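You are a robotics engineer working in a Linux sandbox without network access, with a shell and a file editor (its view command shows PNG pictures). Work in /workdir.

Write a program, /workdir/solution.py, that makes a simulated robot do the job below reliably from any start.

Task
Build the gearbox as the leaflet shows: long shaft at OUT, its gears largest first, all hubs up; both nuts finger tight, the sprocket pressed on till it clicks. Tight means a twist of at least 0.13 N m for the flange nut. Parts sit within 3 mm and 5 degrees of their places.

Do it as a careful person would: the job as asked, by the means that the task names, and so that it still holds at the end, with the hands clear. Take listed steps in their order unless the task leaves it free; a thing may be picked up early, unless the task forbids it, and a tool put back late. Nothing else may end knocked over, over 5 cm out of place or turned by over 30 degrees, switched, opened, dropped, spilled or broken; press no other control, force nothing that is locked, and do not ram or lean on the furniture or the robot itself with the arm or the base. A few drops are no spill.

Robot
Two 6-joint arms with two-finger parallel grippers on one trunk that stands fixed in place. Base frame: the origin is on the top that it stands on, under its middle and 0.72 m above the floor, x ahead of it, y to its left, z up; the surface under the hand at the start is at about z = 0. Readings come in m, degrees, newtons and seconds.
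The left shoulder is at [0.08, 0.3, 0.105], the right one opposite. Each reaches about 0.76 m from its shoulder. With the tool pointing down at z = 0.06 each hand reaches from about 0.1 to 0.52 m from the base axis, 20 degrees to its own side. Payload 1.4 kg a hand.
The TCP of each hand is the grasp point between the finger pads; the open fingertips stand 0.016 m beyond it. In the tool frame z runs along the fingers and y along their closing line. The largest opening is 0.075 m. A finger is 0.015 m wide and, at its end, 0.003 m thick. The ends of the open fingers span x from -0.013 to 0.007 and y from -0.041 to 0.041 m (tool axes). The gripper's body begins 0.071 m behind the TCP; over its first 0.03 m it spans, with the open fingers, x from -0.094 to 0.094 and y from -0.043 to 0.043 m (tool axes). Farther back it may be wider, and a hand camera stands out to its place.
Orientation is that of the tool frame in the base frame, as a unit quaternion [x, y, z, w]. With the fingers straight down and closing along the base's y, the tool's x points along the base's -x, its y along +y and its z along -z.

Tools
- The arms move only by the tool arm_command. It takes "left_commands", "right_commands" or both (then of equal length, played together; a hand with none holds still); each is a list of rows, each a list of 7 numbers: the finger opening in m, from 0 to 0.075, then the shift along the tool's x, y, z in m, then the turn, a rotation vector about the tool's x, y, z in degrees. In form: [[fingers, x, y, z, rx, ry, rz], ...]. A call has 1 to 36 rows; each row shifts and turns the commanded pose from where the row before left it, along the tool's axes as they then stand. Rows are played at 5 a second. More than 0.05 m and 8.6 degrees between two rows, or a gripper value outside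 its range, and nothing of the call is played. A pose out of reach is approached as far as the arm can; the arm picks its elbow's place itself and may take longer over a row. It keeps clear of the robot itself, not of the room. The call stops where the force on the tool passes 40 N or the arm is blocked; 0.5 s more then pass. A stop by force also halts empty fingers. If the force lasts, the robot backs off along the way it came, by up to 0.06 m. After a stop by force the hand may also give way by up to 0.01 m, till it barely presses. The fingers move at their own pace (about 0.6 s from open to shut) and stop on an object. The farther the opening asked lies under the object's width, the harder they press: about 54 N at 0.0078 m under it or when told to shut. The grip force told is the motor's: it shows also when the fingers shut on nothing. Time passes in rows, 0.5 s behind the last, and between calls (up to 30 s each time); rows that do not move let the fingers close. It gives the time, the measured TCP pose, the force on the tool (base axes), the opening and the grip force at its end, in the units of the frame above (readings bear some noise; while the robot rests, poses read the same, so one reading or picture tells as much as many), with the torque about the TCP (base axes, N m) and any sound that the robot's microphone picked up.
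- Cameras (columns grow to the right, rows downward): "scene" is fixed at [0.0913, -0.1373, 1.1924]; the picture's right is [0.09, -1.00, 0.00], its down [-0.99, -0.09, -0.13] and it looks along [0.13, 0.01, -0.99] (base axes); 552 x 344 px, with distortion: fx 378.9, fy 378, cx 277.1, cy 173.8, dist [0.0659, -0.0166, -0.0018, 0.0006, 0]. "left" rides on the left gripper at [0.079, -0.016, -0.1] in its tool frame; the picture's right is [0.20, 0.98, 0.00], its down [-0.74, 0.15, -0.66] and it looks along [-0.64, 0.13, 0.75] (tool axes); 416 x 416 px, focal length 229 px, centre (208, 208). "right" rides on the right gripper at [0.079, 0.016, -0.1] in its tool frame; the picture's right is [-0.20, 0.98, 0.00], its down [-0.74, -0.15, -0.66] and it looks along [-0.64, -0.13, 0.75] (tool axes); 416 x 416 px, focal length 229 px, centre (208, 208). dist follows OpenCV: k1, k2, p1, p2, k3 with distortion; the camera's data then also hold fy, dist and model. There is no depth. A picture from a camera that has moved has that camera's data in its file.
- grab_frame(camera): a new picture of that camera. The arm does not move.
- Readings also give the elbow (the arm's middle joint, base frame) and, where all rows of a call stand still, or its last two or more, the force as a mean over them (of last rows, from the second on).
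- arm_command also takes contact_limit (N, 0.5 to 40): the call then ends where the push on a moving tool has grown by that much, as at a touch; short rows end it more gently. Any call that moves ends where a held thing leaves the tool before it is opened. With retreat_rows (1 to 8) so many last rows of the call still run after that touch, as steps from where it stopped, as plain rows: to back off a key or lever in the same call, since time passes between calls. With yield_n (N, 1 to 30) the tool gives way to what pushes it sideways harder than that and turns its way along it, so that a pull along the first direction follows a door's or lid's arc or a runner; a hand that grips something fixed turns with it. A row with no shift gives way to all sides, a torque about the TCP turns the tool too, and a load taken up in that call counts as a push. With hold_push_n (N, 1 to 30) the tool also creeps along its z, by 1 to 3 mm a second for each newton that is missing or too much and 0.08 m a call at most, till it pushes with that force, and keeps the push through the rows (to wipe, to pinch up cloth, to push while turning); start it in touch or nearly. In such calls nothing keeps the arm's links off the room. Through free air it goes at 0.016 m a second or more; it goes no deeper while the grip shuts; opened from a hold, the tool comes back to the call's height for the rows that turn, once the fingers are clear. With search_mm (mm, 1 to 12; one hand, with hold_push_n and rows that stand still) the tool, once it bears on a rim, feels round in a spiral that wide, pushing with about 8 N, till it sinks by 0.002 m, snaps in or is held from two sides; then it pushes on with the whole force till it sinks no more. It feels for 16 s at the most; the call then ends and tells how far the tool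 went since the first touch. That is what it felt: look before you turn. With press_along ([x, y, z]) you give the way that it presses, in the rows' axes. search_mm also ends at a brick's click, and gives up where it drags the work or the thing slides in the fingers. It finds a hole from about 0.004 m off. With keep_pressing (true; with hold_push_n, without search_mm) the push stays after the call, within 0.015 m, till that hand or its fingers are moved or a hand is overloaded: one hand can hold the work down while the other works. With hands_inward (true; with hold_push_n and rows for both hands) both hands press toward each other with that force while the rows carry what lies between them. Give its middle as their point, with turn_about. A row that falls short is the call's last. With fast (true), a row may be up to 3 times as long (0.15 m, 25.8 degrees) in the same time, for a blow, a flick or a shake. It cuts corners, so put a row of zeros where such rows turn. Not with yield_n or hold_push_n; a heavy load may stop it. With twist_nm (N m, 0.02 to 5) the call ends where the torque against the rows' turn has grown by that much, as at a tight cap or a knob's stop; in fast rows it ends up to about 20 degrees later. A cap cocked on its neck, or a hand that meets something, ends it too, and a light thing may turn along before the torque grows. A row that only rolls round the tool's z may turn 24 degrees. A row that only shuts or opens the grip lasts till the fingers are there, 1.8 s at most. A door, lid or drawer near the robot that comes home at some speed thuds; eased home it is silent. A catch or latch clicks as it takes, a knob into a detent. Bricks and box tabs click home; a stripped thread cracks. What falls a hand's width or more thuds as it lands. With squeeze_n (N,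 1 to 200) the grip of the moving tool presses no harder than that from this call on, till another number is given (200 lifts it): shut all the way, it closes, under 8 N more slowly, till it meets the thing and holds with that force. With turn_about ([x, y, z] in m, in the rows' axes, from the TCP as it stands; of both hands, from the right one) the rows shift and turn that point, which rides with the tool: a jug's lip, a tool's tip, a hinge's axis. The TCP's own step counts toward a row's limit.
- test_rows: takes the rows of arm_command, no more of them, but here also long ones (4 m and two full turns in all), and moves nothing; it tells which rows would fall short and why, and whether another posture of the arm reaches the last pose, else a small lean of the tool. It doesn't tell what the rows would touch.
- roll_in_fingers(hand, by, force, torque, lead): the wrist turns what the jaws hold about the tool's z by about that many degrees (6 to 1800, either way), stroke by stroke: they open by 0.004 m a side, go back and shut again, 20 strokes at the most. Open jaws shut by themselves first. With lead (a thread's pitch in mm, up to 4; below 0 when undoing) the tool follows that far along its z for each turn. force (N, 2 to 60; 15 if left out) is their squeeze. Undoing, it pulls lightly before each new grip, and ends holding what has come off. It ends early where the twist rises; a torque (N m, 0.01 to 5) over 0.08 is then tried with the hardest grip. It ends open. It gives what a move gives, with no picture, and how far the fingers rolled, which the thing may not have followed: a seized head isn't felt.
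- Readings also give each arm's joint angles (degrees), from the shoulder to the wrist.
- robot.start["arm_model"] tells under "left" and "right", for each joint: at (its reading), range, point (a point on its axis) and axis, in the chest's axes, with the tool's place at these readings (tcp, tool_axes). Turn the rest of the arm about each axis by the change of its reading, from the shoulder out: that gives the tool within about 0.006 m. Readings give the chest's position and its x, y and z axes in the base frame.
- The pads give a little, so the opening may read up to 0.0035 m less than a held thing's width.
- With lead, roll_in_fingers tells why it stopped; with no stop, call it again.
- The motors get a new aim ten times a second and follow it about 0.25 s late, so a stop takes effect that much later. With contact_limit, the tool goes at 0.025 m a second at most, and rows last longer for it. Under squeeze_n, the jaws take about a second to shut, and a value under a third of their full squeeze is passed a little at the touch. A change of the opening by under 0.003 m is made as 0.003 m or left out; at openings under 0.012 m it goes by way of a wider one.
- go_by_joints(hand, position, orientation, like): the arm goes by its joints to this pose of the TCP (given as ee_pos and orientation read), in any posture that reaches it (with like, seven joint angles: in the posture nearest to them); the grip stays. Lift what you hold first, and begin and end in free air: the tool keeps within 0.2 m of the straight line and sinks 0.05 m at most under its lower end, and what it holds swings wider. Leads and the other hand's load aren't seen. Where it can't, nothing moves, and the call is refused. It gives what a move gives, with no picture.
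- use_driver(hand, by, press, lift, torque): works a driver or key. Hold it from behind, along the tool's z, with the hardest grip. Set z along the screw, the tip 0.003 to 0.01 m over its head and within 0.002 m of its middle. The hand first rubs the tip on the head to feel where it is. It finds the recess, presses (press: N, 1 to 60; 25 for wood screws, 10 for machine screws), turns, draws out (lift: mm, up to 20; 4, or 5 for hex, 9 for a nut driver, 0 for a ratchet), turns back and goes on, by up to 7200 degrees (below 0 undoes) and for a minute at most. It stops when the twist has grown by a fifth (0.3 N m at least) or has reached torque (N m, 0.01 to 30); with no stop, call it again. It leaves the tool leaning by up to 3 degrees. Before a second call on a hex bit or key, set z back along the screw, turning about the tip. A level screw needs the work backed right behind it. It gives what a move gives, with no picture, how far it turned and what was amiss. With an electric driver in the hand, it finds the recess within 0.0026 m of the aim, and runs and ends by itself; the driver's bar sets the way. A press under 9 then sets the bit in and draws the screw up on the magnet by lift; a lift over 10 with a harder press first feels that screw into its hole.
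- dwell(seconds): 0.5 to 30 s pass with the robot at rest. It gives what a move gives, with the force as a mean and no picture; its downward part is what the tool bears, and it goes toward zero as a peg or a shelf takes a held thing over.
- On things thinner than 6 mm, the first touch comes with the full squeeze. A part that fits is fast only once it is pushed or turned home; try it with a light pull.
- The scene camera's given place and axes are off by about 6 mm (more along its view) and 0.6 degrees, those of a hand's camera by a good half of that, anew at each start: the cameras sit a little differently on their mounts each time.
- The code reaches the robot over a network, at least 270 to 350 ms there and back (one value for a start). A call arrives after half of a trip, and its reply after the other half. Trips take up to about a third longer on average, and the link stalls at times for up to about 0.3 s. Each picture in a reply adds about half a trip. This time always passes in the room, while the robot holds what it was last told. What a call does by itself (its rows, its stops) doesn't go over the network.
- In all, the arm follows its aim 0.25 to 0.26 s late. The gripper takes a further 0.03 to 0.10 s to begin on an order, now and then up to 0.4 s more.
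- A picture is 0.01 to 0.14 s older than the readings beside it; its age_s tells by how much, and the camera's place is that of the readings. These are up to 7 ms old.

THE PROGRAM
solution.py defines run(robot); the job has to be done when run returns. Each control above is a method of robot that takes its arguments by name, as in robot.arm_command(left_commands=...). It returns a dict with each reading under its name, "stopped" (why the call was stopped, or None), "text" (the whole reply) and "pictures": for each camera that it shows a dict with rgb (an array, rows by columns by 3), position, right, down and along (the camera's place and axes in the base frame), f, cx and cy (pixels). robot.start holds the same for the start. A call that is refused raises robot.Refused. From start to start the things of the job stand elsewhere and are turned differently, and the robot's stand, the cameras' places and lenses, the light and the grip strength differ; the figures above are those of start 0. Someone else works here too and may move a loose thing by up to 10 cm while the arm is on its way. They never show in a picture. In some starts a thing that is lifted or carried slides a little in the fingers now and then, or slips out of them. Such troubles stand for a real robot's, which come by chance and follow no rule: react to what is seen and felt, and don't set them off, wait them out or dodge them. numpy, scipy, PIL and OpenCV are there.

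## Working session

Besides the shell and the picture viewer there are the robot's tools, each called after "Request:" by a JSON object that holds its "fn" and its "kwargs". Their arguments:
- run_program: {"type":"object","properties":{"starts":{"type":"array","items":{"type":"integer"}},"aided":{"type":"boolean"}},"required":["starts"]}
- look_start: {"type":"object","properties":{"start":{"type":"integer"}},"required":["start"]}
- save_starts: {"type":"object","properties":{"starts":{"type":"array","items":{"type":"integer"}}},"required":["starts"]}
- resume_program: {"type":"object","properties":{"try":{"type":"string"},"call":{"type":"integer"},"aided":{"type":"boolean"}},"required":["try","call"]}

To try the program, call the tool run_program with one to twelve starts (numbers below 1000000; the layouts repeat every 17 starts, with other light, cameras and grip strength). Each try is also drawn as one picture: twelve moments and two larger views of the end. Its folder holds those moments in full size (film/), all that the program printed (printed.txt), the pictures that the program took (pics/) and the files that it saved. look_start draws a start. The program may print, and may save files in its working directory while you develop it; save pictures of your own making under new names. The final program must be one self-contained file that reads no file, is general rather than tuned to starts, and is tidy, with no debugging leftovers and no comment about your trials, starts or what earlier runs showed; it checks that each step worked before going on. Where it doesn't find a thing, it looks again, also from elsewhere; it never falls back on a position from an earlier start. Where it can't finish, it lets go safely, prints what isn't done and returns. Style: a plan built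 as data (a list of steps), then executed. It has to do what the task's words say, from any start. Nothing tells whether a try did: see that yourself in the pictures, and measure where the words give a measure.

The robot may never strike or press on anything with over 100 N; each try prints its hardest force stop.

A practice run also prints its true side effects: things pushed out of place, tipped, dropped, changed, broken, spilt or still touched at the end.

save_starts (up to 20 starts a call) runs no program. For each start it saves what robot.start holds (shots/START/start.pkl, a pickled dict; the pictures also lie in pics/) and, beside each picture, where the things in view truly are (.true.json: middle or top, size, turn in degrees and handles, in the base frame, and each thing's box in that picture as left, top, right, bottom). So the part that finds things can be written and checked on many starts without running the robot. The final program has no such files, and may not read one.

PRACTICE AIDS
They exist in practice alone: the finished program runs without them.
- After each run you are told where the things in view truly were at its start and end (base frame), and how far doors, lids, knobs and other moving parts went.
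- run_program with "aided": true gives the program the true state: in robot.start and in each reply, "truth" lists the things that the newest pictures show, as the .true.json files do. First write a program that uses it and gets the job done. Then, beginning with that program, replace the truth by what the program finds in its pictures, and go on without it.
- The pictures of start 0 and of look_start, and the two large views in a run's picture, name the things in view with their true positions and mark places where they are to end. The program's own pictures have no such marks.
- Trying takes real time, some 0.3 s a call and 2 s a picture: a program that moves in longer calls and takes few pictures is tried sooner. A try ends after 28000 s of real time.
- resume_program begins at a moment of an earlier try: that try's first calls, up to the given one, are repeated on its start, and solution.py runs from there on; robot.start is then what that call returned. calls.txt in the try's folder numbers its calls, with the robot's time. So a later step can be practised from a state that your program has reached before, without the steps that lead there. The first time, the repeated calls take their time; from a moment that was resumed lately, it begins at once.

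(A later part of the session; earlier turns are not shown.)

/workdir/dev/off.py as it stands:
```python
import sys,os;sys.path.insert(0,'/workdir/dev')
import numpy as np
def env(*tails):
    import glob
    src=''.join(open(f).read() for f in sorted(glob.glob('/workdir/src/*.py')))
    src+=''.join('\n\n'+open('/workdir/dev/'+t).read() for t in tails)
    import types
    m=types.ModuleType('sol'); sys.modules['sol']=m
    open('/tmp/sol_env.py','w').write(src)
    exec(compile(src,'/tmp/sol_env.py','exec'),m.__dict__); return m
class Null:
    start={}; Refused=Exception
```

```bash
cd /workdir; cat dev/u.py dev/rect.py dev/dims.py; for r in 015_start4 015_start11 015_start15 015_start25; do echo $r; grep -nE "look .* (nut|sprocket)" runs/$r/log.txt | cut -c1-170 | head -30; done
```

```text
import numpy as np,cv2,pickle,json,glob
np.set_printoptions(precision=4,suppress=True,linewidth=170)
def start(i): return pickle.load(open(f'/workdir/shots/{i}/start.pkl','rb'))
def truth(i): return json.load(open(f'/workdir/shots/{i}/pics/000_scene.true.json'))['things']
def loadpic(path):
    d=json.load(open(path.replace('.png','.json')))
    for k in ('position','right','down','along','dist'):
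        if k in d: d[k]=np.array(d[k])
    d['rgb']=cv2.imread(path)[:,:,::-1].copy()
    return d
def proj(c,P):
    R=np.array([c['right'],c['down'],c['along']]);X=(P-c['position'])@R.T
    x=X[...,0]/X[...,2];y=X[...,1]/X[...,2]
    if 'dist' in c:
        k1,k2,p1,p2,k3=c['dist'];r=x*x+y*y;g=1+k1*r+k2*r*r+k3*r**3
        x,y=x*g+2*p1*x*y+p2*(r+2*x*x),y*g+p1*(r+2*y*y)+2*p2*x*y
    return np.stack([c['f']*x+c['cx'],c.get('fy',c['f'])*y+c['cy']],-1)
def mosaic(ims,n,path='/workdir/v/b.png',rgb=True):
    ims=list(ims)
    H=max(i.shape[0] for i in ims);W=max(i.shape[1] for i in ims)
    ims=[np.pad(i if i.ndim==3 else np.dstack([i]*3),((0,H-i.shape[0]),(0,W-i.shape[1]),(0,0))) for i in ims]
    while len(ims)%n: ims.append(ims[0]*0)
    m=np.vstack([np.hstack(ims[r:r+n]) for r in range(0,len(ims),n)])
    cv2.imwrite(path,m[:,:,::-1] if rgb else m)
from sh import *
def rect(run,i,k,z,half,res=600,c=(0,0)):
    s=shots(run)[i-1]; v=viewof(s)
    g=(np.arange(res)+.5)/res*2*half-half
    P=np.stack(np.meshgrid(g+c[0],-g+c[1]),-1); P=np.dstack([P,np.full(P.shape[:2],z)])*MM
    im=cv2.remap(v.rgb,(v.project(carry(s['poses'][k],P))-.5).astype(np.float32),None,cv2.INTER_CUBIC)
    im=np.uint8(255*np.clip(im/np.percentile(im,99.),0,1)**.8)
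    for t in np.arange(-half//5*5,half+1,5):
        for w in np.arange(-half//5*5,half+1,5): cv2.circle(im,(int((t+half)/2/half*res),int((half-w)/2/half*res)),2 if t==0 or w==0 else 1,(255,0,0),-1)
    return im
if __name__=='__main__':
    u.mosaic([rect('015_start4',56,6,5,30,480),rect('015_start4',57,6,5,30,480),rect('015_start4',57,6,15,30,480),rect('015_start25',40,9,12,15,480),rect('015_start25',40,9,1,15,480),rect('015_start4',41,9,12,15,480),
      rect('015_start4',39,5,12,30,480,(0,85)),rect('015_start4',39,5,12,30,480,(0,-85)),rect('015_start4',34,5,12,40,480,(0,-70))],3)
"""joint fit of camera poses, thing poses and per-edge-group (outward, height) corrections"""
import sys;sys.path.insert(0,'dev')
from u import *
import core
from core import *
import scipy.sparse as sp, scipy.sparse.linalg as spl
REG={};CUR=['']
def tag(rows,key):
    i=REG.setdefault((CUR[0],)+key,len(REG)+1);rows=rows.copy();rows[:,12]+=i*1e-9;return rows
_c,_l=core.circle,core.line
def c2(middle,radius,contrast,eye=None,facing=(-1,1)): return tag(_c(middle,radius,contrast,eye,facing),('circle',round(float(middle[2]),1),radius,facing if eye is not None else ''))
def l2(a,b,o,c,spacing=3.0):
    a=np.array(a,float);b=np.array(b,float)
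    v=abs(a[2]-b[2])>.1
    return tag(_l(a,b,o,c,spacing),('line',round(float(a[2]),1),round(float(b[2]),1),'' if v or CUR[0] in('housing','nut') else round(abs(float(a@np.array(o))),1)))
core.circle,core.line=c2,l2
def fit(frames,things,fixed=('housing',),its=6,camsig=(.5,2),show=True,byname=False):
    """frames: (view, list of (thing index, pose or None), ...) ; things: list of [kind,pose,sigmas]"""
    nF,nT=len(frames),len(things);NG=200
    N=6*nF+6*nT+2*NG;x=np.zeros(N)
    cam0=[v.pose.copy() for v,_ in frames];th0=[t[1].copy() for t in things]
    for it in range(its):
        reach=[3,2.5,2,1.5,1.5,1.5,1.5,1.5][it];R=[];C=[];V=[];r=[];n=0;stat={}
        G=x[6*nF+6*nT:].reshape(-1,2)
        poses=[twisted(th0[j],x[6*nF+6*j:6*nF+6*j+6]) for j in range(nT)]
        for i,(v,idx) in enumerate(frames):
            v.pose=twisted(cam0[i],x[6*i:6*i+6])
            sols={}
            for j in idx:
                s=np.array(SHAPES[things[j][0]].solids)*MM;m=carry(poses[j],np.c_[s[:,:2],s[:,3:].mean(1)]);h=(s[:,4]-s[:,3])/2;sols[j]=np.c_[m[:,:2],s[:,2],m[:,2]-h,m[:,2]+h]
            for j in idx:
                k=things[j][0];CUR[0]=k if byname or 'gear' not in k else 'gear';sh=SHAPES[k];keep={}
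                def edges(eye):
                    rows=sh.edges(eye).copy();g=np.round((rows[:,12]-np.round(rows[:,12],4))*1e9).astype(int)
                    rows[:,:3]+=rows[:,6:9]*G[g,:1]+Z*G[g,1:]
                    return np.c_[rows,rows[:,6:9],g]
                o=Outline(v,Shape(edges,sh.solids),poses[j],np.vstack([s for a,s in sols.items() if a!=j]+[np.zeros((0,5))]))
                px,nr,der,con=o.lay(np.zeros(6))
                if len(px)<12: continue
                g=con[:,-1].astype(int);out=con[:,4:7]@poses[j][:3,:3].T
                off,clear=o.measure(px,nr,con[:,:4],reach)
                if (clear>.3).mean()<.3: continue
                sl=np.einsum('ni,nij->nj',nr,der);w=np.sqrt(clear/(1+(off/(reach/3))**2))/.6
                J=np.c_[-sl@lever(poses[j][:3,3]-v.pose[:3,3]),sl,(sl[:,3:]*out).sum(1),sl[:,5]]*w[:,None]
                col=np.c_[np.tile(np.r_[6*i:6*i+6,6*nF+6*j:6*nF+6*j+6],(len(px),1)),6*nF+6*nT+2*g,6*nF+6*nT+2*g+1]
                R.append(np.repeat(n+np.arange(len(px)),14));C.append(col.ravel());V.append(J.ravel());r.append(off*w);n+=len(px)
                for a in np.unique(g): stat.setdefault(a,[]).append(np.c_[off,clear][g==a])
        J=sp.csr_matrix((np.concatenate(V),(np.concatenate(R),np.concatenate(C))),shape=(n,N));r=np.concatenate(r)
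        gs=np.full((NG,2),1.0*MM)
        for key,a in REG.items():
            if key[0] in fixed: gs[a]=.02*MM
            if key[1]=='circle' and (key[0],key[2]) in(('gear',19),('bearing',11),('bridge',12)): gs[a,1]=.03*MM
        pw=1/np.maximum(np.r_[np.tile(np.repeat([camsig[0]*DEG,camsig[1]*MM],3),nF),np.concatenate([t[2] for t in things]),gs.ravel()],1e-6)**2
        x+=spl.spsolve((J.T@J+sp.diags(pw)).tocsc(),J.T@r-pw*x)
    G=x[6*nF+6*nT:].reshape(-1,2)
    if show:
        for key,a in sorted(REG.items(),key=str):
            if a in stat:
                s=np.vstack(stat[a]);ok=s[:,1]>0
                print(key,'out %+.2f up %+.2f'%tuple(G[a]/MM),'n',len(s),'clear %.2f'%s[:,1].mean(),'mad %.2f'%np.median(abs(s[ok,0])) if ok.any() else '')
    return [v.pose for v,_ in frames],poses
if __name__=='__main__':
    ims,poses,T=pickle.load(open('dev/t3.pkl','rb'))
    fs=sorted(glob.glob('runs/005_start8/pics/*left.png'));frames=[]
    H=Hand(Belief(),start(8),'left');mount=twisted(H.mount,np.array([2.882,5.9762,0.5448,2.3995,-3.8158,-1.6381])*1e-3)
    for f,p in zip(fs,poses):
        v=View(loadpic(f));v.pose=p;v.hide_gripper(p@inverse(mount),0 if 0<int(f[-12:-9])<75 else .075);frames.append((v,range(len(T))))
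    things=[[k,upright([*p[:2,3],.006 if 'shaft' in k else 0],heading(p[:3,0])),sigmas_of(.001,3 if SHAPES[k].period else 0,3,.001)] for k,p in T]
    cams,P=fit(frames,things,camsig=(.5,3))
    for t,p in zip(things,P): print(t[0],(p[:3,3]*1e3).round(1))
    pickle.dump((fs,cams,[(t[0],p) for t,p in zip(things,P)]),open('dev/d005.pkl','wb'))
015_start4
69:  156 look l40 [True] nut [  -0.1   -0.   -19.9   33.2 -211.9   -0.1] at [430.7 -52.6  -0.1] true [428. -51.] z[ 0. 12.] tilt 0 yaw -21.0
70:  159 look l41 [True] nut [  -0.1   -0.1  -20.3   33.4 -212.1   -0.2] at [430.9 -52.8  -0.2] true [428. -51.] z[ 0. 12.] tilt 0 yaw -21.0
73:  165 look l42 [True] nut [ -0.1  -0.1  20.6  -2.8  85.7 154.4] at [395.2 245.3 154.3] true [390. 246.] z[154. 166.] tilt 1 yaw 20.0
75:  170 look l43 [True] nut [ -0.3   0.2  81.5   0.   90.2 143.4] at [398.1 249.6 143.3] true [394. 249.] z[143. 155.] tilt 1 yaw 82.0
77:  174 look l44 [True] nut [ -0.    0.5  81.2  -0.   88.5 142. ] at [398.  247.9 141.9] true [394. 247.] z[142. 154.] tilt 1 yaw 81.0
80:  176 look l45 [True] nut [ -0.    0.4  81.4   0.9  89.9 130.2] at [399.  249.3 130.1] true [395. 248.] z[130. 141.] tilt 0 yaw 82.0
82:  178 look l46 [True] nut [  0.6   0.1 -38.8   1.6  86.  129. ] at [399.7 245.6 128.9] true [395. 248.] z[129. 141.] tilt 0 yaw -39.0
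84:  184 look l47 [True] nut [  0.2   0.9 -38.5   0.3  87.7 129.8] at [398.5 247.3 129.6] true [395. 248.] z[129. 140.] tilt 0 yaw -159.0
86:  189 look l48 [True] nut [  0.3   1.4 -38.    0.5  87.6 129. ] at [398.6 247.3 128.8] true [395. 248.] z[128. 140.] tilt 0 yaw 82.0
88:  194 look l49 [True] nut [  0.2   1.4 -41.9   0.6  87.5 128.3] at [398.8 247.3 128.1] true [395. 248.] z[128. 139.] tilt 0 yaw -46.0
90:  199 look l50 [True] nut [  0.1   1.5 -40.3   0.7  87.4 127.7] at [398.9 247.2 127.6] true [395. 248.] z[127. 139.] tilt 0 yaw -159.0
94:  212 look l51 [True] nut [  0.1   1.5 -39.    0.7  87.4 126.1] at [398.9 247.2 125.9] true [395. 248.] z[126. 137.] tilt 0 yaw -159.0
98:  225 look l52 [True] nut [  0.1   1.6 -38.6   0.8  87.3 124.8] at [399.  247.1 124.7] true [395. 248.] z[124. 136.] tilt 0 yaw -158.0
102:  238 look l53 [False] nut [  0.1   1.6 -38.6   0.8  87.3 124.8] at [399.  247.1 124.7] true [395. 248.] z[123. 134.] tilt 0 yaw -158.0
106:  251 look l54 [None] nut [  0.1   1.6 -38.6   0.8  87.3 124.8] at [399.  247.2 124.7] true [395. 248.] z[121. 133.] tilt 0 yaw -158.0
109:  260 look l55 [False] nut [  0.1   1.6 -38.6   0.8  87.3 124.8] at [399.1 247.2 124.7] true [395. 248.] z[121. 132.] tilt 0 yaw 68.0
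112:  265 look r56 [True] sprocket [  -0.1    0.1  118.4   77.6 -371.1    0.2] at [ 475.3 -211.3    0.2] true [ 476. -216.] z[ 0. 15.] tilt 0 yaw 133.0
113:  268 look r57 [True] sprocket [  -0.2    0.2  118.3   77.2 -370.1    0.2] at [ 475.1 -210.2    0.2] true [ 476. -216.] z[ 0. 15.] tilt 0 yaw 133.0
115:  272 look r58 [True] sprocket [  -0.3   -1.2  162.5 -136.9 -156.1   20.4] at [261.3   4.   20.3] true [261.   6.] z[14. 29.] tilt 0 yaw 178.0
117:  279 look l59 [False] sprocket [   0.    -0.   163.1 -138.9 -160.3    0.1] at [259.4  -0.2   0. ] true [259.   1.] z[ 0. 15.] tilt 0 yaw 178.0
121:  287 look l60 [True] sprocket [   0.    -0.1 -179.  -137.5 -158.9    0.1] at [261.    1.3   0. ] true [259.   1.] z[ 0. 15.] tilt 0 yaw 178.0
122:  290 look l61 [False] sprocket [   0.1   -0.1 -179.  -137.5 -158.8    0.1] at [261.    1.3   0. ] true [259.   1.] z[ 0. 15.] tilt 0 yaw 178.0
125:  295 look l62 [True, False] sprocket [   2.3   -1.6 -145.2   -1.4  -24.3  161.3] at [397.4 135.8 161.2] true [393. 136.] z[161. 176.] tilt 0 yaw -149.0
127:  299 look l63 [True] sprocket [   0.5    0.3 -144.9    1.7  -24.   146.1] at [400.5 136.1 146. ] true [397. 136.] z[144. 161.] tilt 2 yaw -148.0
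129:  303 look l64 [True] sprocket [   0.1    0.4 -145.     0.8  -24.4  145.3] at [399.5 135.7 145.2] true [396. 135.] z[143. 161.] tilt 2 yaw -148.0
131:  307 look l65 [True] sprocket [  -0.    -0.1 -144.9    1.2  -24.   147.6] at [399.9 136.1 147.5] true [396. 136.] z[145. 163.] tilt 2 yaw -148.0
134:  309 look l66 [True] sprocket [   0.2   -0.2 -144.9    0.9  -24.   138.6] at [399.6 136.1 138.4] true [396. 136.] z[136. 153.] tilt 2 yaw -148.0
158:  314 look l67 [False] sprocket [  0.   0.   0.   0. -25. 125.] at [398.7 135.1 124.9] true [395. 135.] z[125. 140.] tilt 0 yaw -149.0
015_start11
61:  136 look r36 [True] nut [   0.    -0.1   -3.    58.1 -424.9    0. ] at [ 401.9 -314.    -0.1] true [ 403. -312.] z[ 0. 12.] tilt 0 yaw -16.0
62:  139 look r37 [True] nut [   0.    -0.1   -2.4   57.9 -424.7    0.1] at [ 402.1 -313.8   -0.1] true [ 403. -312.] z[ 0. 12.] tilt 0 yaw -16.0
67:  149 look r38 [True] nut [   0.    -0.1   -4.2   57.8 -424.6    0. ] at [ 401.7 -313.8   -0.1] true [ 403. -312.] z[ 0. 12.] tilt 0 yaw -16.0
68:  151 look r39 [True] nut [   0.    -0.1   -1.3   57.6 -424.5    0.1] at [ 401.8 -313.7   -0.1] true [ 403. -312.] z[ 0. 12.] tilt 0 yaw -16.0
70:  155 look r40 [False] nut [   0.2    0.9   44.4 -122.   -30.5   16.4] at [223.   79.9  16.3] true [224.  79.] z[20. 32.] tilt 0 yaw 26.0
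72:  161 look l41 [True] nut [  -0.    -0.    43.8 -122.6  -31.5    0.1] at [222.5  79.1  -0. ] true [222.  78.] z[ 0. 12.] tilt 0 yaw 25.0
73:  163 look l42 [True] nut [  -0.1   -0.1   43.2 -122.5  -31.6    0.1] at [222.8  79.    0. ] true [222.  78.] z[ 0. 12.] tilt 0 yaw 25.0
78:  171 look l43 [True] nut [  -0.    -0.    15.2 -122.3  -30.2    0. ] at [223.1  80.5  -0.1] true [222.  80.] z[ 0. 12.] tilt 0 yaw 21.0
79:  174 look l44 [True] nut [  -0.1   -0.    13.  -122.3  -30.4    0. ] at [223.2  80.2  -0. ] true [222.  80.] z[ 0. 12.] tilt 0 yaw 21.0
82:  178 look l45 [True] nut [  0.2   0.6  69.8  -0.7  85.2 155.5] at [344.7 196.1 155.3] true [342. 196.] z[156. 167.] tilt 0 yaw 71.0
84:  183 look l46 [True] nut [  0.1  -1.  131.2  -1.5  91.5 142.1] at [344.  202.4 142. ] true [342. 201.] z[142. 154.] tilt 1 yaw 133.0
86:  187 look l47 [True] nut [ -0.3  -0.6 130.3  -0.2  88.2 141.4] at [345.3 199.2 141.3] true [343. 198.] z[141. 153.] tilt 0 yaw 132.0
89:  189 look l48 [True] nut [ -0.7  -0.8 130.2   1.6  88.1 134.4] at [347.1 199.1 134.3] true [345. 197.] z[134. 146.] tilt 0 yaw 131.0
91:  191 look l49 [True] nut [ -0.2  -0.3  10.3   1.2  87.6 129.8] at [346.6 198.6 129.7] true [345. 198.] z[129. 141.] tilt 0 yaw 11.0
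93:  197 look l50 [True] nut [ -0.2   0.3  10.4   0.6  88.3 129.9] at [346.1 199.3 129.8] true [345. 198.] z[129. 140.] tilt 0 yaw -109.0
95:  202 look l51 [True] nut [ -0.5   0.5   8.8   0.7  88.3 129.4] at [346.2 199.3 129.2] true [345. 198.] z[128. 140.] tilt 0 yaw 131.0
97:  207 look l52 [True] nut [ -0.6   0.3   8.3   0.8  88.3 128.9] at [346.3 199.3 128.7] true [345. 198.] z[128. 139.] tilt 0 yaw 11.0
99:  212 look l53 [True] nut [ -0.7   0.3   7.5   0.8  88.3 128.4] at [346.4 199.3 128.2] true [345. 198.] z[127. 139.] tilt 0 yaw -109.0
103:  225 look l54 [True] nut [ -0.7   0.3  10.2   0.8  88.3 126.9] at [346.4 199.3 126.7] true [345. 198.] z[126. 137.] tilt 0 yaw -109.0
107:  238 look l55 [True] nut [ -0.6   0.3   9.8   0.9  88.2 125.3] at [346.4 199.2 125.1] true [345. 198.] z[124. 136.] tilt 0 yaw -110.0
111:  251 look l56 [True] nut [ -0.6   0.4   5.8   0.9  88.2 124.1] at [346.5 199.2 123.9] true [345. 198.] z[123. 134.] tilt 0 yaw -109.0
115:  264 look l57 [False] nut [ -0.6   0.4   5.8   0.9  88.2 124.1] at [346.5 199.1 123.9] true [345. 198.] z[121. 133.] tilt 0 yaw -109.0
118:  273 look l58 [True] nut [ -0.4   0.5   6.3   0.8  88.4 122. ] at [346.4 199.4 121.8] true [345. 198.] z[121. 132.] tilt 0 yaw 108.0
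121:  278 look r59 [True] sprocket [   0.    -0.   102.4  240.9 -267.8    0.3] at [ 586.2 -156.9    0. ] true [ 588. -154.] z[ 0. 15.] tilt 0 yaw 101.0
122:  281 look r60 [True] sprocket [  -0.     0.   102.5  241.  -267.9    0.3] at [ 586.3 -157.1    0. ] true [ 588. -154.] z[ 0. 15.] tilt 0 yaw 101.0
124:  289 look r61 [True] sprocket [  -0.6    2.   102.5 -144.   -72.9   14.6] at [201.2  38.1  14.4] true [202.  39.] z[13. 29.] tilt 0 yaw 101.0
126:  296 look l62 [False] sprocket [  -0.    -0.   102.6 -143.9  -69.1    0.2] at [201.3  42.    0. ] true [204.  43.] z[ 0. 15.] tilt 0 yaw 101.0
130:  304 look l63 [True] sprocket [  -0.    -0.   100.  -142.6  -66.1    0.3] at [202.7  45.    0. ] true [204.  43.] z[ 0. 15.] tilt 0 yaw 101.0
131:  307 look l64 [False] sprocket [  -0.    -0.    99.9 -142.6  -66.1    0.3] at [202.7  45.1   0. ] true [204.  43.] z[ 0. 15.] tilt 0 yaw 101.0
134:  312 look l65 [True, False] sprocket [ -1.6   0.1 122.9   0.  -25.8 163. ] at [345.5  85.1 162.7] true [346.  83.] z[161. 177.] tilt 1 yaw 124.0
015_start15
78:  171 look l50 [True] nut [  0.1   0.1  71.  116.7 -26.4   0.6] at [459.1  82.8   0.5] true [460.  84.] z[ 0. 12.] tilt 0 yaw 66.0
79:  174 look l51 [False] nut [  0.1   0.1  71.  116.8 -26.5   0.6] at [459.2  82.7   0.5] true [446.   2.] z[ 0. 12.] tilt 0 yaw 63.0
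84:  186 look l52 [True] nut [  -0.    -0.    61.3  106.4 -110.8    0.2] at [449.6  -1.6   0. ] true [446.   2.] z[ 0. 12.] tilt 0 yaw 63.0
85:  189 look l53 [True] nut [  -0.1   -0.1   58.5  106.4 -110.2    0.3] at [449.3  -0.9   0.1] true [446.   2.] z[ 0. 12.] tilt 0 yaw 63.0
90:  202 look l54 [True] nut [  -0.    -0.    64.4  105.6 -110.4    0.2] at [448.4  -1.1   0. ] true [446.   2.] z[ 0. 12.] tilt 0 yaw 64.0
91:  205 look l55 [True] nut [  -0.1   -0.1   63.6  105.7 -109.8    0.4] at [448.2  -0.4   0.2] true [446.   2.] z[ 0. 12.] tilt 0 yaw 64.0
96:  219 look r56 [False] sprocket [  -0.    -0.   -14.6   46.5 -412.9    0.3] at [ 392. -304.    0.] true [ 392. -304.] z[ 0. 15.] tilt 0 yaw -14.0
100:  225 look r57 [False] sprocket [  -0.    -0.   -14.6   46.5 -412.9    0.3] at [ 392. -304.    0.] true [ 392. -304.] z[ 0. 15.] tilt 0 yaw -14.0
104:  231 look r58 [False] sprocket [  -0.    -0.   -14.6   46.6 -412.9    0.3] at [ 392. -304.    0.] true [ 392. -304.] z[ 0. 15.] tilt 0 yaw -14.0
015_start25
65:  144 look l39 [True] nut [ -0.1  -0.1   4.6 166.5 -33.8   0.2] at [558.6 128.7   0. ] true [559. 127.] z[ 0. 12.] tilt 0 yaw 4.0
66:  147 look l40 [True] nut [ -0.1  -0.1   5.2 166.7 -33.8   0.2] at [558.7 128.7   0.1] true [559. 127.] z[ 0. 12.] tilt 0 yaw 4.0
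69:  155 look l41 [True] nut [ -0.6  -0.8  19.4   3.   83.1 159.7] at [392.7 242.5 159.5] true [394. 243.] z[160. 172.] tilt 1 yaw 19.0
71:  160 look l42 [True] nut [ -0.2  -0.2  80.5  -0.6  90.  142.3] at [389.1 249.3 142.2] true [392. 247.] z[144. 155.] tilt 0 yaw 80.0
73:  163 look l43 [True] nut [  0.2  -0.   80.   -0.7  87.  142.1] at [389.  246.3 142. ] true [392. 244.] z[143. 155.] tilt 0 yaw 80.0
75:  165 look l44 [True] nut [  0.2  -0.1  80.   -0.7  87.1 142.1] at [389.  246.4 142. ] true [392. 244.] z[143. 155.] tilt 0 yaw 80.0
78:  167 look l45 [True] nut [  0.   -0.3  80.    0.2  87.  134.5] at [390.  246.3 134.4] true [393. 244.] z[136. 147.] tilt 0 yaw 80.0
80:  169 look l46 [True] nut [ -0.2  -0.6 -40.1  -1.   83.  135.2] at [388.8 242.4 135.1] true [392. 245.] z[136. 148.] tilt 0 yaw -40.0
82:  175 look l47 [False] nut [ -0.   -0.  -40.1  -0.   88.  135.1] at [389.7 247.4 135. ] true [383. 238.] z[115. 146.] tilt 116 yaw -40.0
84:  180 look l48 [False] nut [ -0.   -0.  -40.1  -0.   88.  135.1] at [389.7 247.4 135. ] true [347. 207.] z[ 6. 35.] tilt 97 yaw -82.0
87:  185 look r49 [True] sprocket [  -0.2    0.   140.6  150.  -399.6    0.3] at [ 548.7 -237.2    0. ] true [ 555. -238.] z[ 0. 15.] tilt 0 yaw 158.0
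88:  188 look r50 [True] sprocket [  -0.3   -0.   140.6  150.3 -399.     0.3] at [ 549.  -236.6    0. ] true [ 555. -238.] z[ 0. 15.] tilt 0 yaw 158.0
90:  192 look r51 [True] sprocket [   0.7   -0.9 -159.2 -172.6 -156.7   19. ] at [221.3  -0.2  18.7] true [223.   6.] z[15. 32.] tilt 2 yaw -142.0
92:  199 look l52 [False] sprocket [  -0.    -0.  -159.3 -173.5 -156.5    0.3] at [220.3   0.    0. ] true [222.   6.] z[ 0. 15.] tilt 0 yaw -142.0
96:  207 look l53 [True] sprocket [  -0.    -0.  -132.5 -172.8 -154.2    0.3] at [220.9   2.3   0. ] true [222.   6.] z[ 0. 15.] tilt 0 yaw -142.0
97:  210 look l54 [False] sprocket [  -0.    -0.  -132.5 -172.7 -154.3    0.3] at [220.9   2.3   0. ] true [222.   6.] z[ 0. 15.] tilt 0 yaw -142.0
103:  221 look l55 [True] sprocket [  -0.    -0.1 -156.7 -163.  -149.7    0.3] at [230.6   7.1   0.1] true [232.  11.] z[ 0. 15.] tilt 0 yaw -136.0
104:  224 look l56 [False] sprocket [  -0.    -0.1 -156.7 -163.  -149.7    0.3] at [230.6   7.    0.1] true [232.  11.] z[ 0. 15.] tilt 0 yaw -136.0
107:  230 look l57 [True, False] sprocket [   1.    -1.6 -123.3   -1.2  -25.2  161.3] at [390.  134.4 161.1] true [394. 134.] z[160. 175.] tilt 0 yaw -102.0
109:  234 look l58 [True] sprocket [  -0.4   -0.1 -122.8   -0.1  -25.7  144.9] at [391.1 134.  144.7] true [395. 134.] z[142. 160.] tilt 2 yaw -102.0
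112:  236 look l59 [True] sprocket [  -0.7    0.4 -122.8   -0.8  -24.9  132.2] at [390.3 134.8 132. ] true [395. 134.] z[129. 147.] tilt 3 yaw -102.0
136:  241 look l60 [True] sprocket [ -0.    0.6   0.   -0.  -24.9 124. ] at [391.1 134.9 123.8] true [395. 135.] z[125. 140.] tilt 0 yaw -101.0
```

```bash
cd /workdir/dev; python sh.py 5 28 5 015_start4:40:9:n 015_start4:41:9:n 015_start4:42:9:n 015_start4:44:9:n 015_start4:47:9:n 015_start11:36:9:n 015_start11:37:9:n 015_start11:40:9:n 015_start11:42:9:n 015_start11:45:9:n 015_start15:50:9:n 015_start15:52:9:n 015_start15:55:9:n 015_start25:39:9:n 015_start25:40:9:n 015_start25:41:9:n 015_start25:44:9:n 015_start11:56:9:n 015_start11:58:9:n 015_start4:55:9:n; cp ../v/b.png ../v/n1.png
```

```text
(no output)
```

View /workdir/v/n1.png

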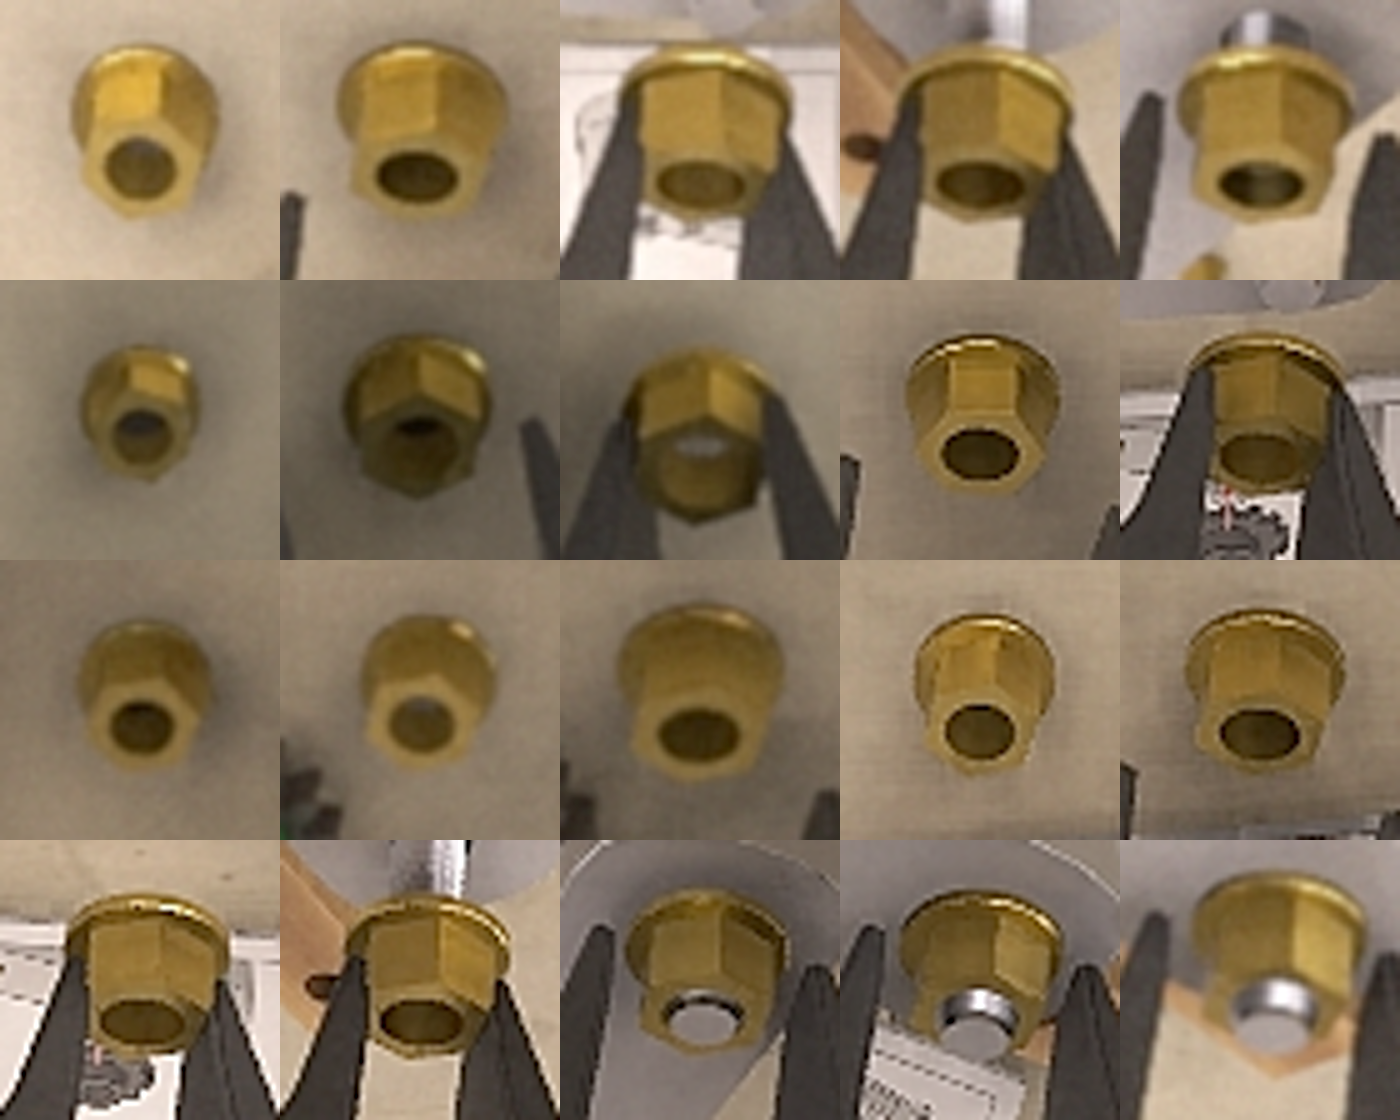

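```bash
cd /workdir/dev; python sh.py 5 62 2.3 015_start4:56:6:n 015_start4:57:6:n 015_start4:58:6:n 015_start4:61:6:n 015_start4:62:6:n 015_start4:64:6:n 015_start4:67:6:n 015_start11:59:6:n 015_start11:60:6:n 015_start11:64:6:n 015_start11:65:6:n 015_start15:56:6:n 015_start25:50:6:n 015_start25:54:6:n 015_start25:60:6:n; cp ../v/b.png ../v/n1.png; sed -n 128,160p ../runs/015_start4/log.txt | cut -c1-200
```

```text
  look [True] [1.7 1.  4.1] true [397. 136.] z[144. 161.] tilt 2 yaw -148.0
  303 look l64 [True] sprocket [   0.1    0.4 -145.     0.8  -24.4  145.3] at [399.5 135.7 145.2] true [396. 135.] z[143. 161.] tilt 2 yaw -148.0
  look [True] [0.8 0.6 3.3] true [396. 135.] z[143. 161.] tilt 2 yaw -148.0
  307 look l65 [True] sprocket [  -0.    -0.1 -144.9    1.2  -24.   147.6] at [399.9 136.1 147.5] true [396. 136.] z[145. 163.] tilt 2 yaw -148.0
  look [True] [1.2 1.  5.6] true [396. 136.] z[145. 163.] tilt 2 yaw -148.0
   push to 135.9 None [   0.    -0.3 -145.     0.2  -24.2  138.8] [ 1.3 -0.8  0.4] 0.0269 
  309 look l66 [True] sprocket [   0.2   -0.2 -144.9    0.9  -24.   138.6] at [399.6 136.1 138.4] true [396. 136.] z[136. 153.] tilt 2 yaw -148.0
      {"left joints allow a turn about the tool's z of": [120.0, -120.0]} [True] [   0.2   -0.2 -144.9    0.9  -24.   138.6] true [396. 136.] z[136. 153.] tilt 2 yaw -148.0
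t: 660.9
left_ee_pos: [0.3949, 0.1423, 0.1575]
left_orientation: [0.213, 0.973, -0.037, 0.077]
left_contact_force: [1.3, -0.8, 0.4]
left_mean force: [1.07, -0.89, 0.34]
left_torque: [0.06, 0.01, 0.02]
left_width: 0.0269
left_grasp_force: 59.9
left_joint angles: [24.2, 24.0, 0.0, 67.0, 79.4, 87.7, -0.2]
left_elbow: [0.1758, 0.248, 0.3457]
right_ee_pos: [0.0793, -0.5363, 0.184]
right_orientation: [0.646, 0.749, -0.103, 0.102]
right_contact_force: [0.5, 0.1, -0.4]
right_mean force: [-0.17, -0.46, 0.16]
right_torque: [0.01, -0.03, -0.01]
right_width: 0.0599
right_grasp_force: 0.0
right_joint angles: [-84.5, -11.8, 0.0, 100.9, 74.2, 90.4, -3.0]
right_elbow: [0.0569, -0.2661, 0.3642]
left joints allow a turn about the tool's z of: [120.0, -120.0]
chest position: [-0.0, -0.0002, 0.1049]
chest axes: [[1.0, 0.0, 0.0], [0.0, 1.0, 0.0], [0.0, 0.0, 1.0]]
  314 look l67 [False] sprocket [  0.   0.   0.   0. -25. 125.] at [398.7 135.1 124.9] true [395. 135.] z[125. 140.] tilt 0 yaw -149.0
  after [False] [  0.   0.   0.   0. -25. 125.] true [395. 135.] z[125. 140.] tilt 0 yaw -149.0
```

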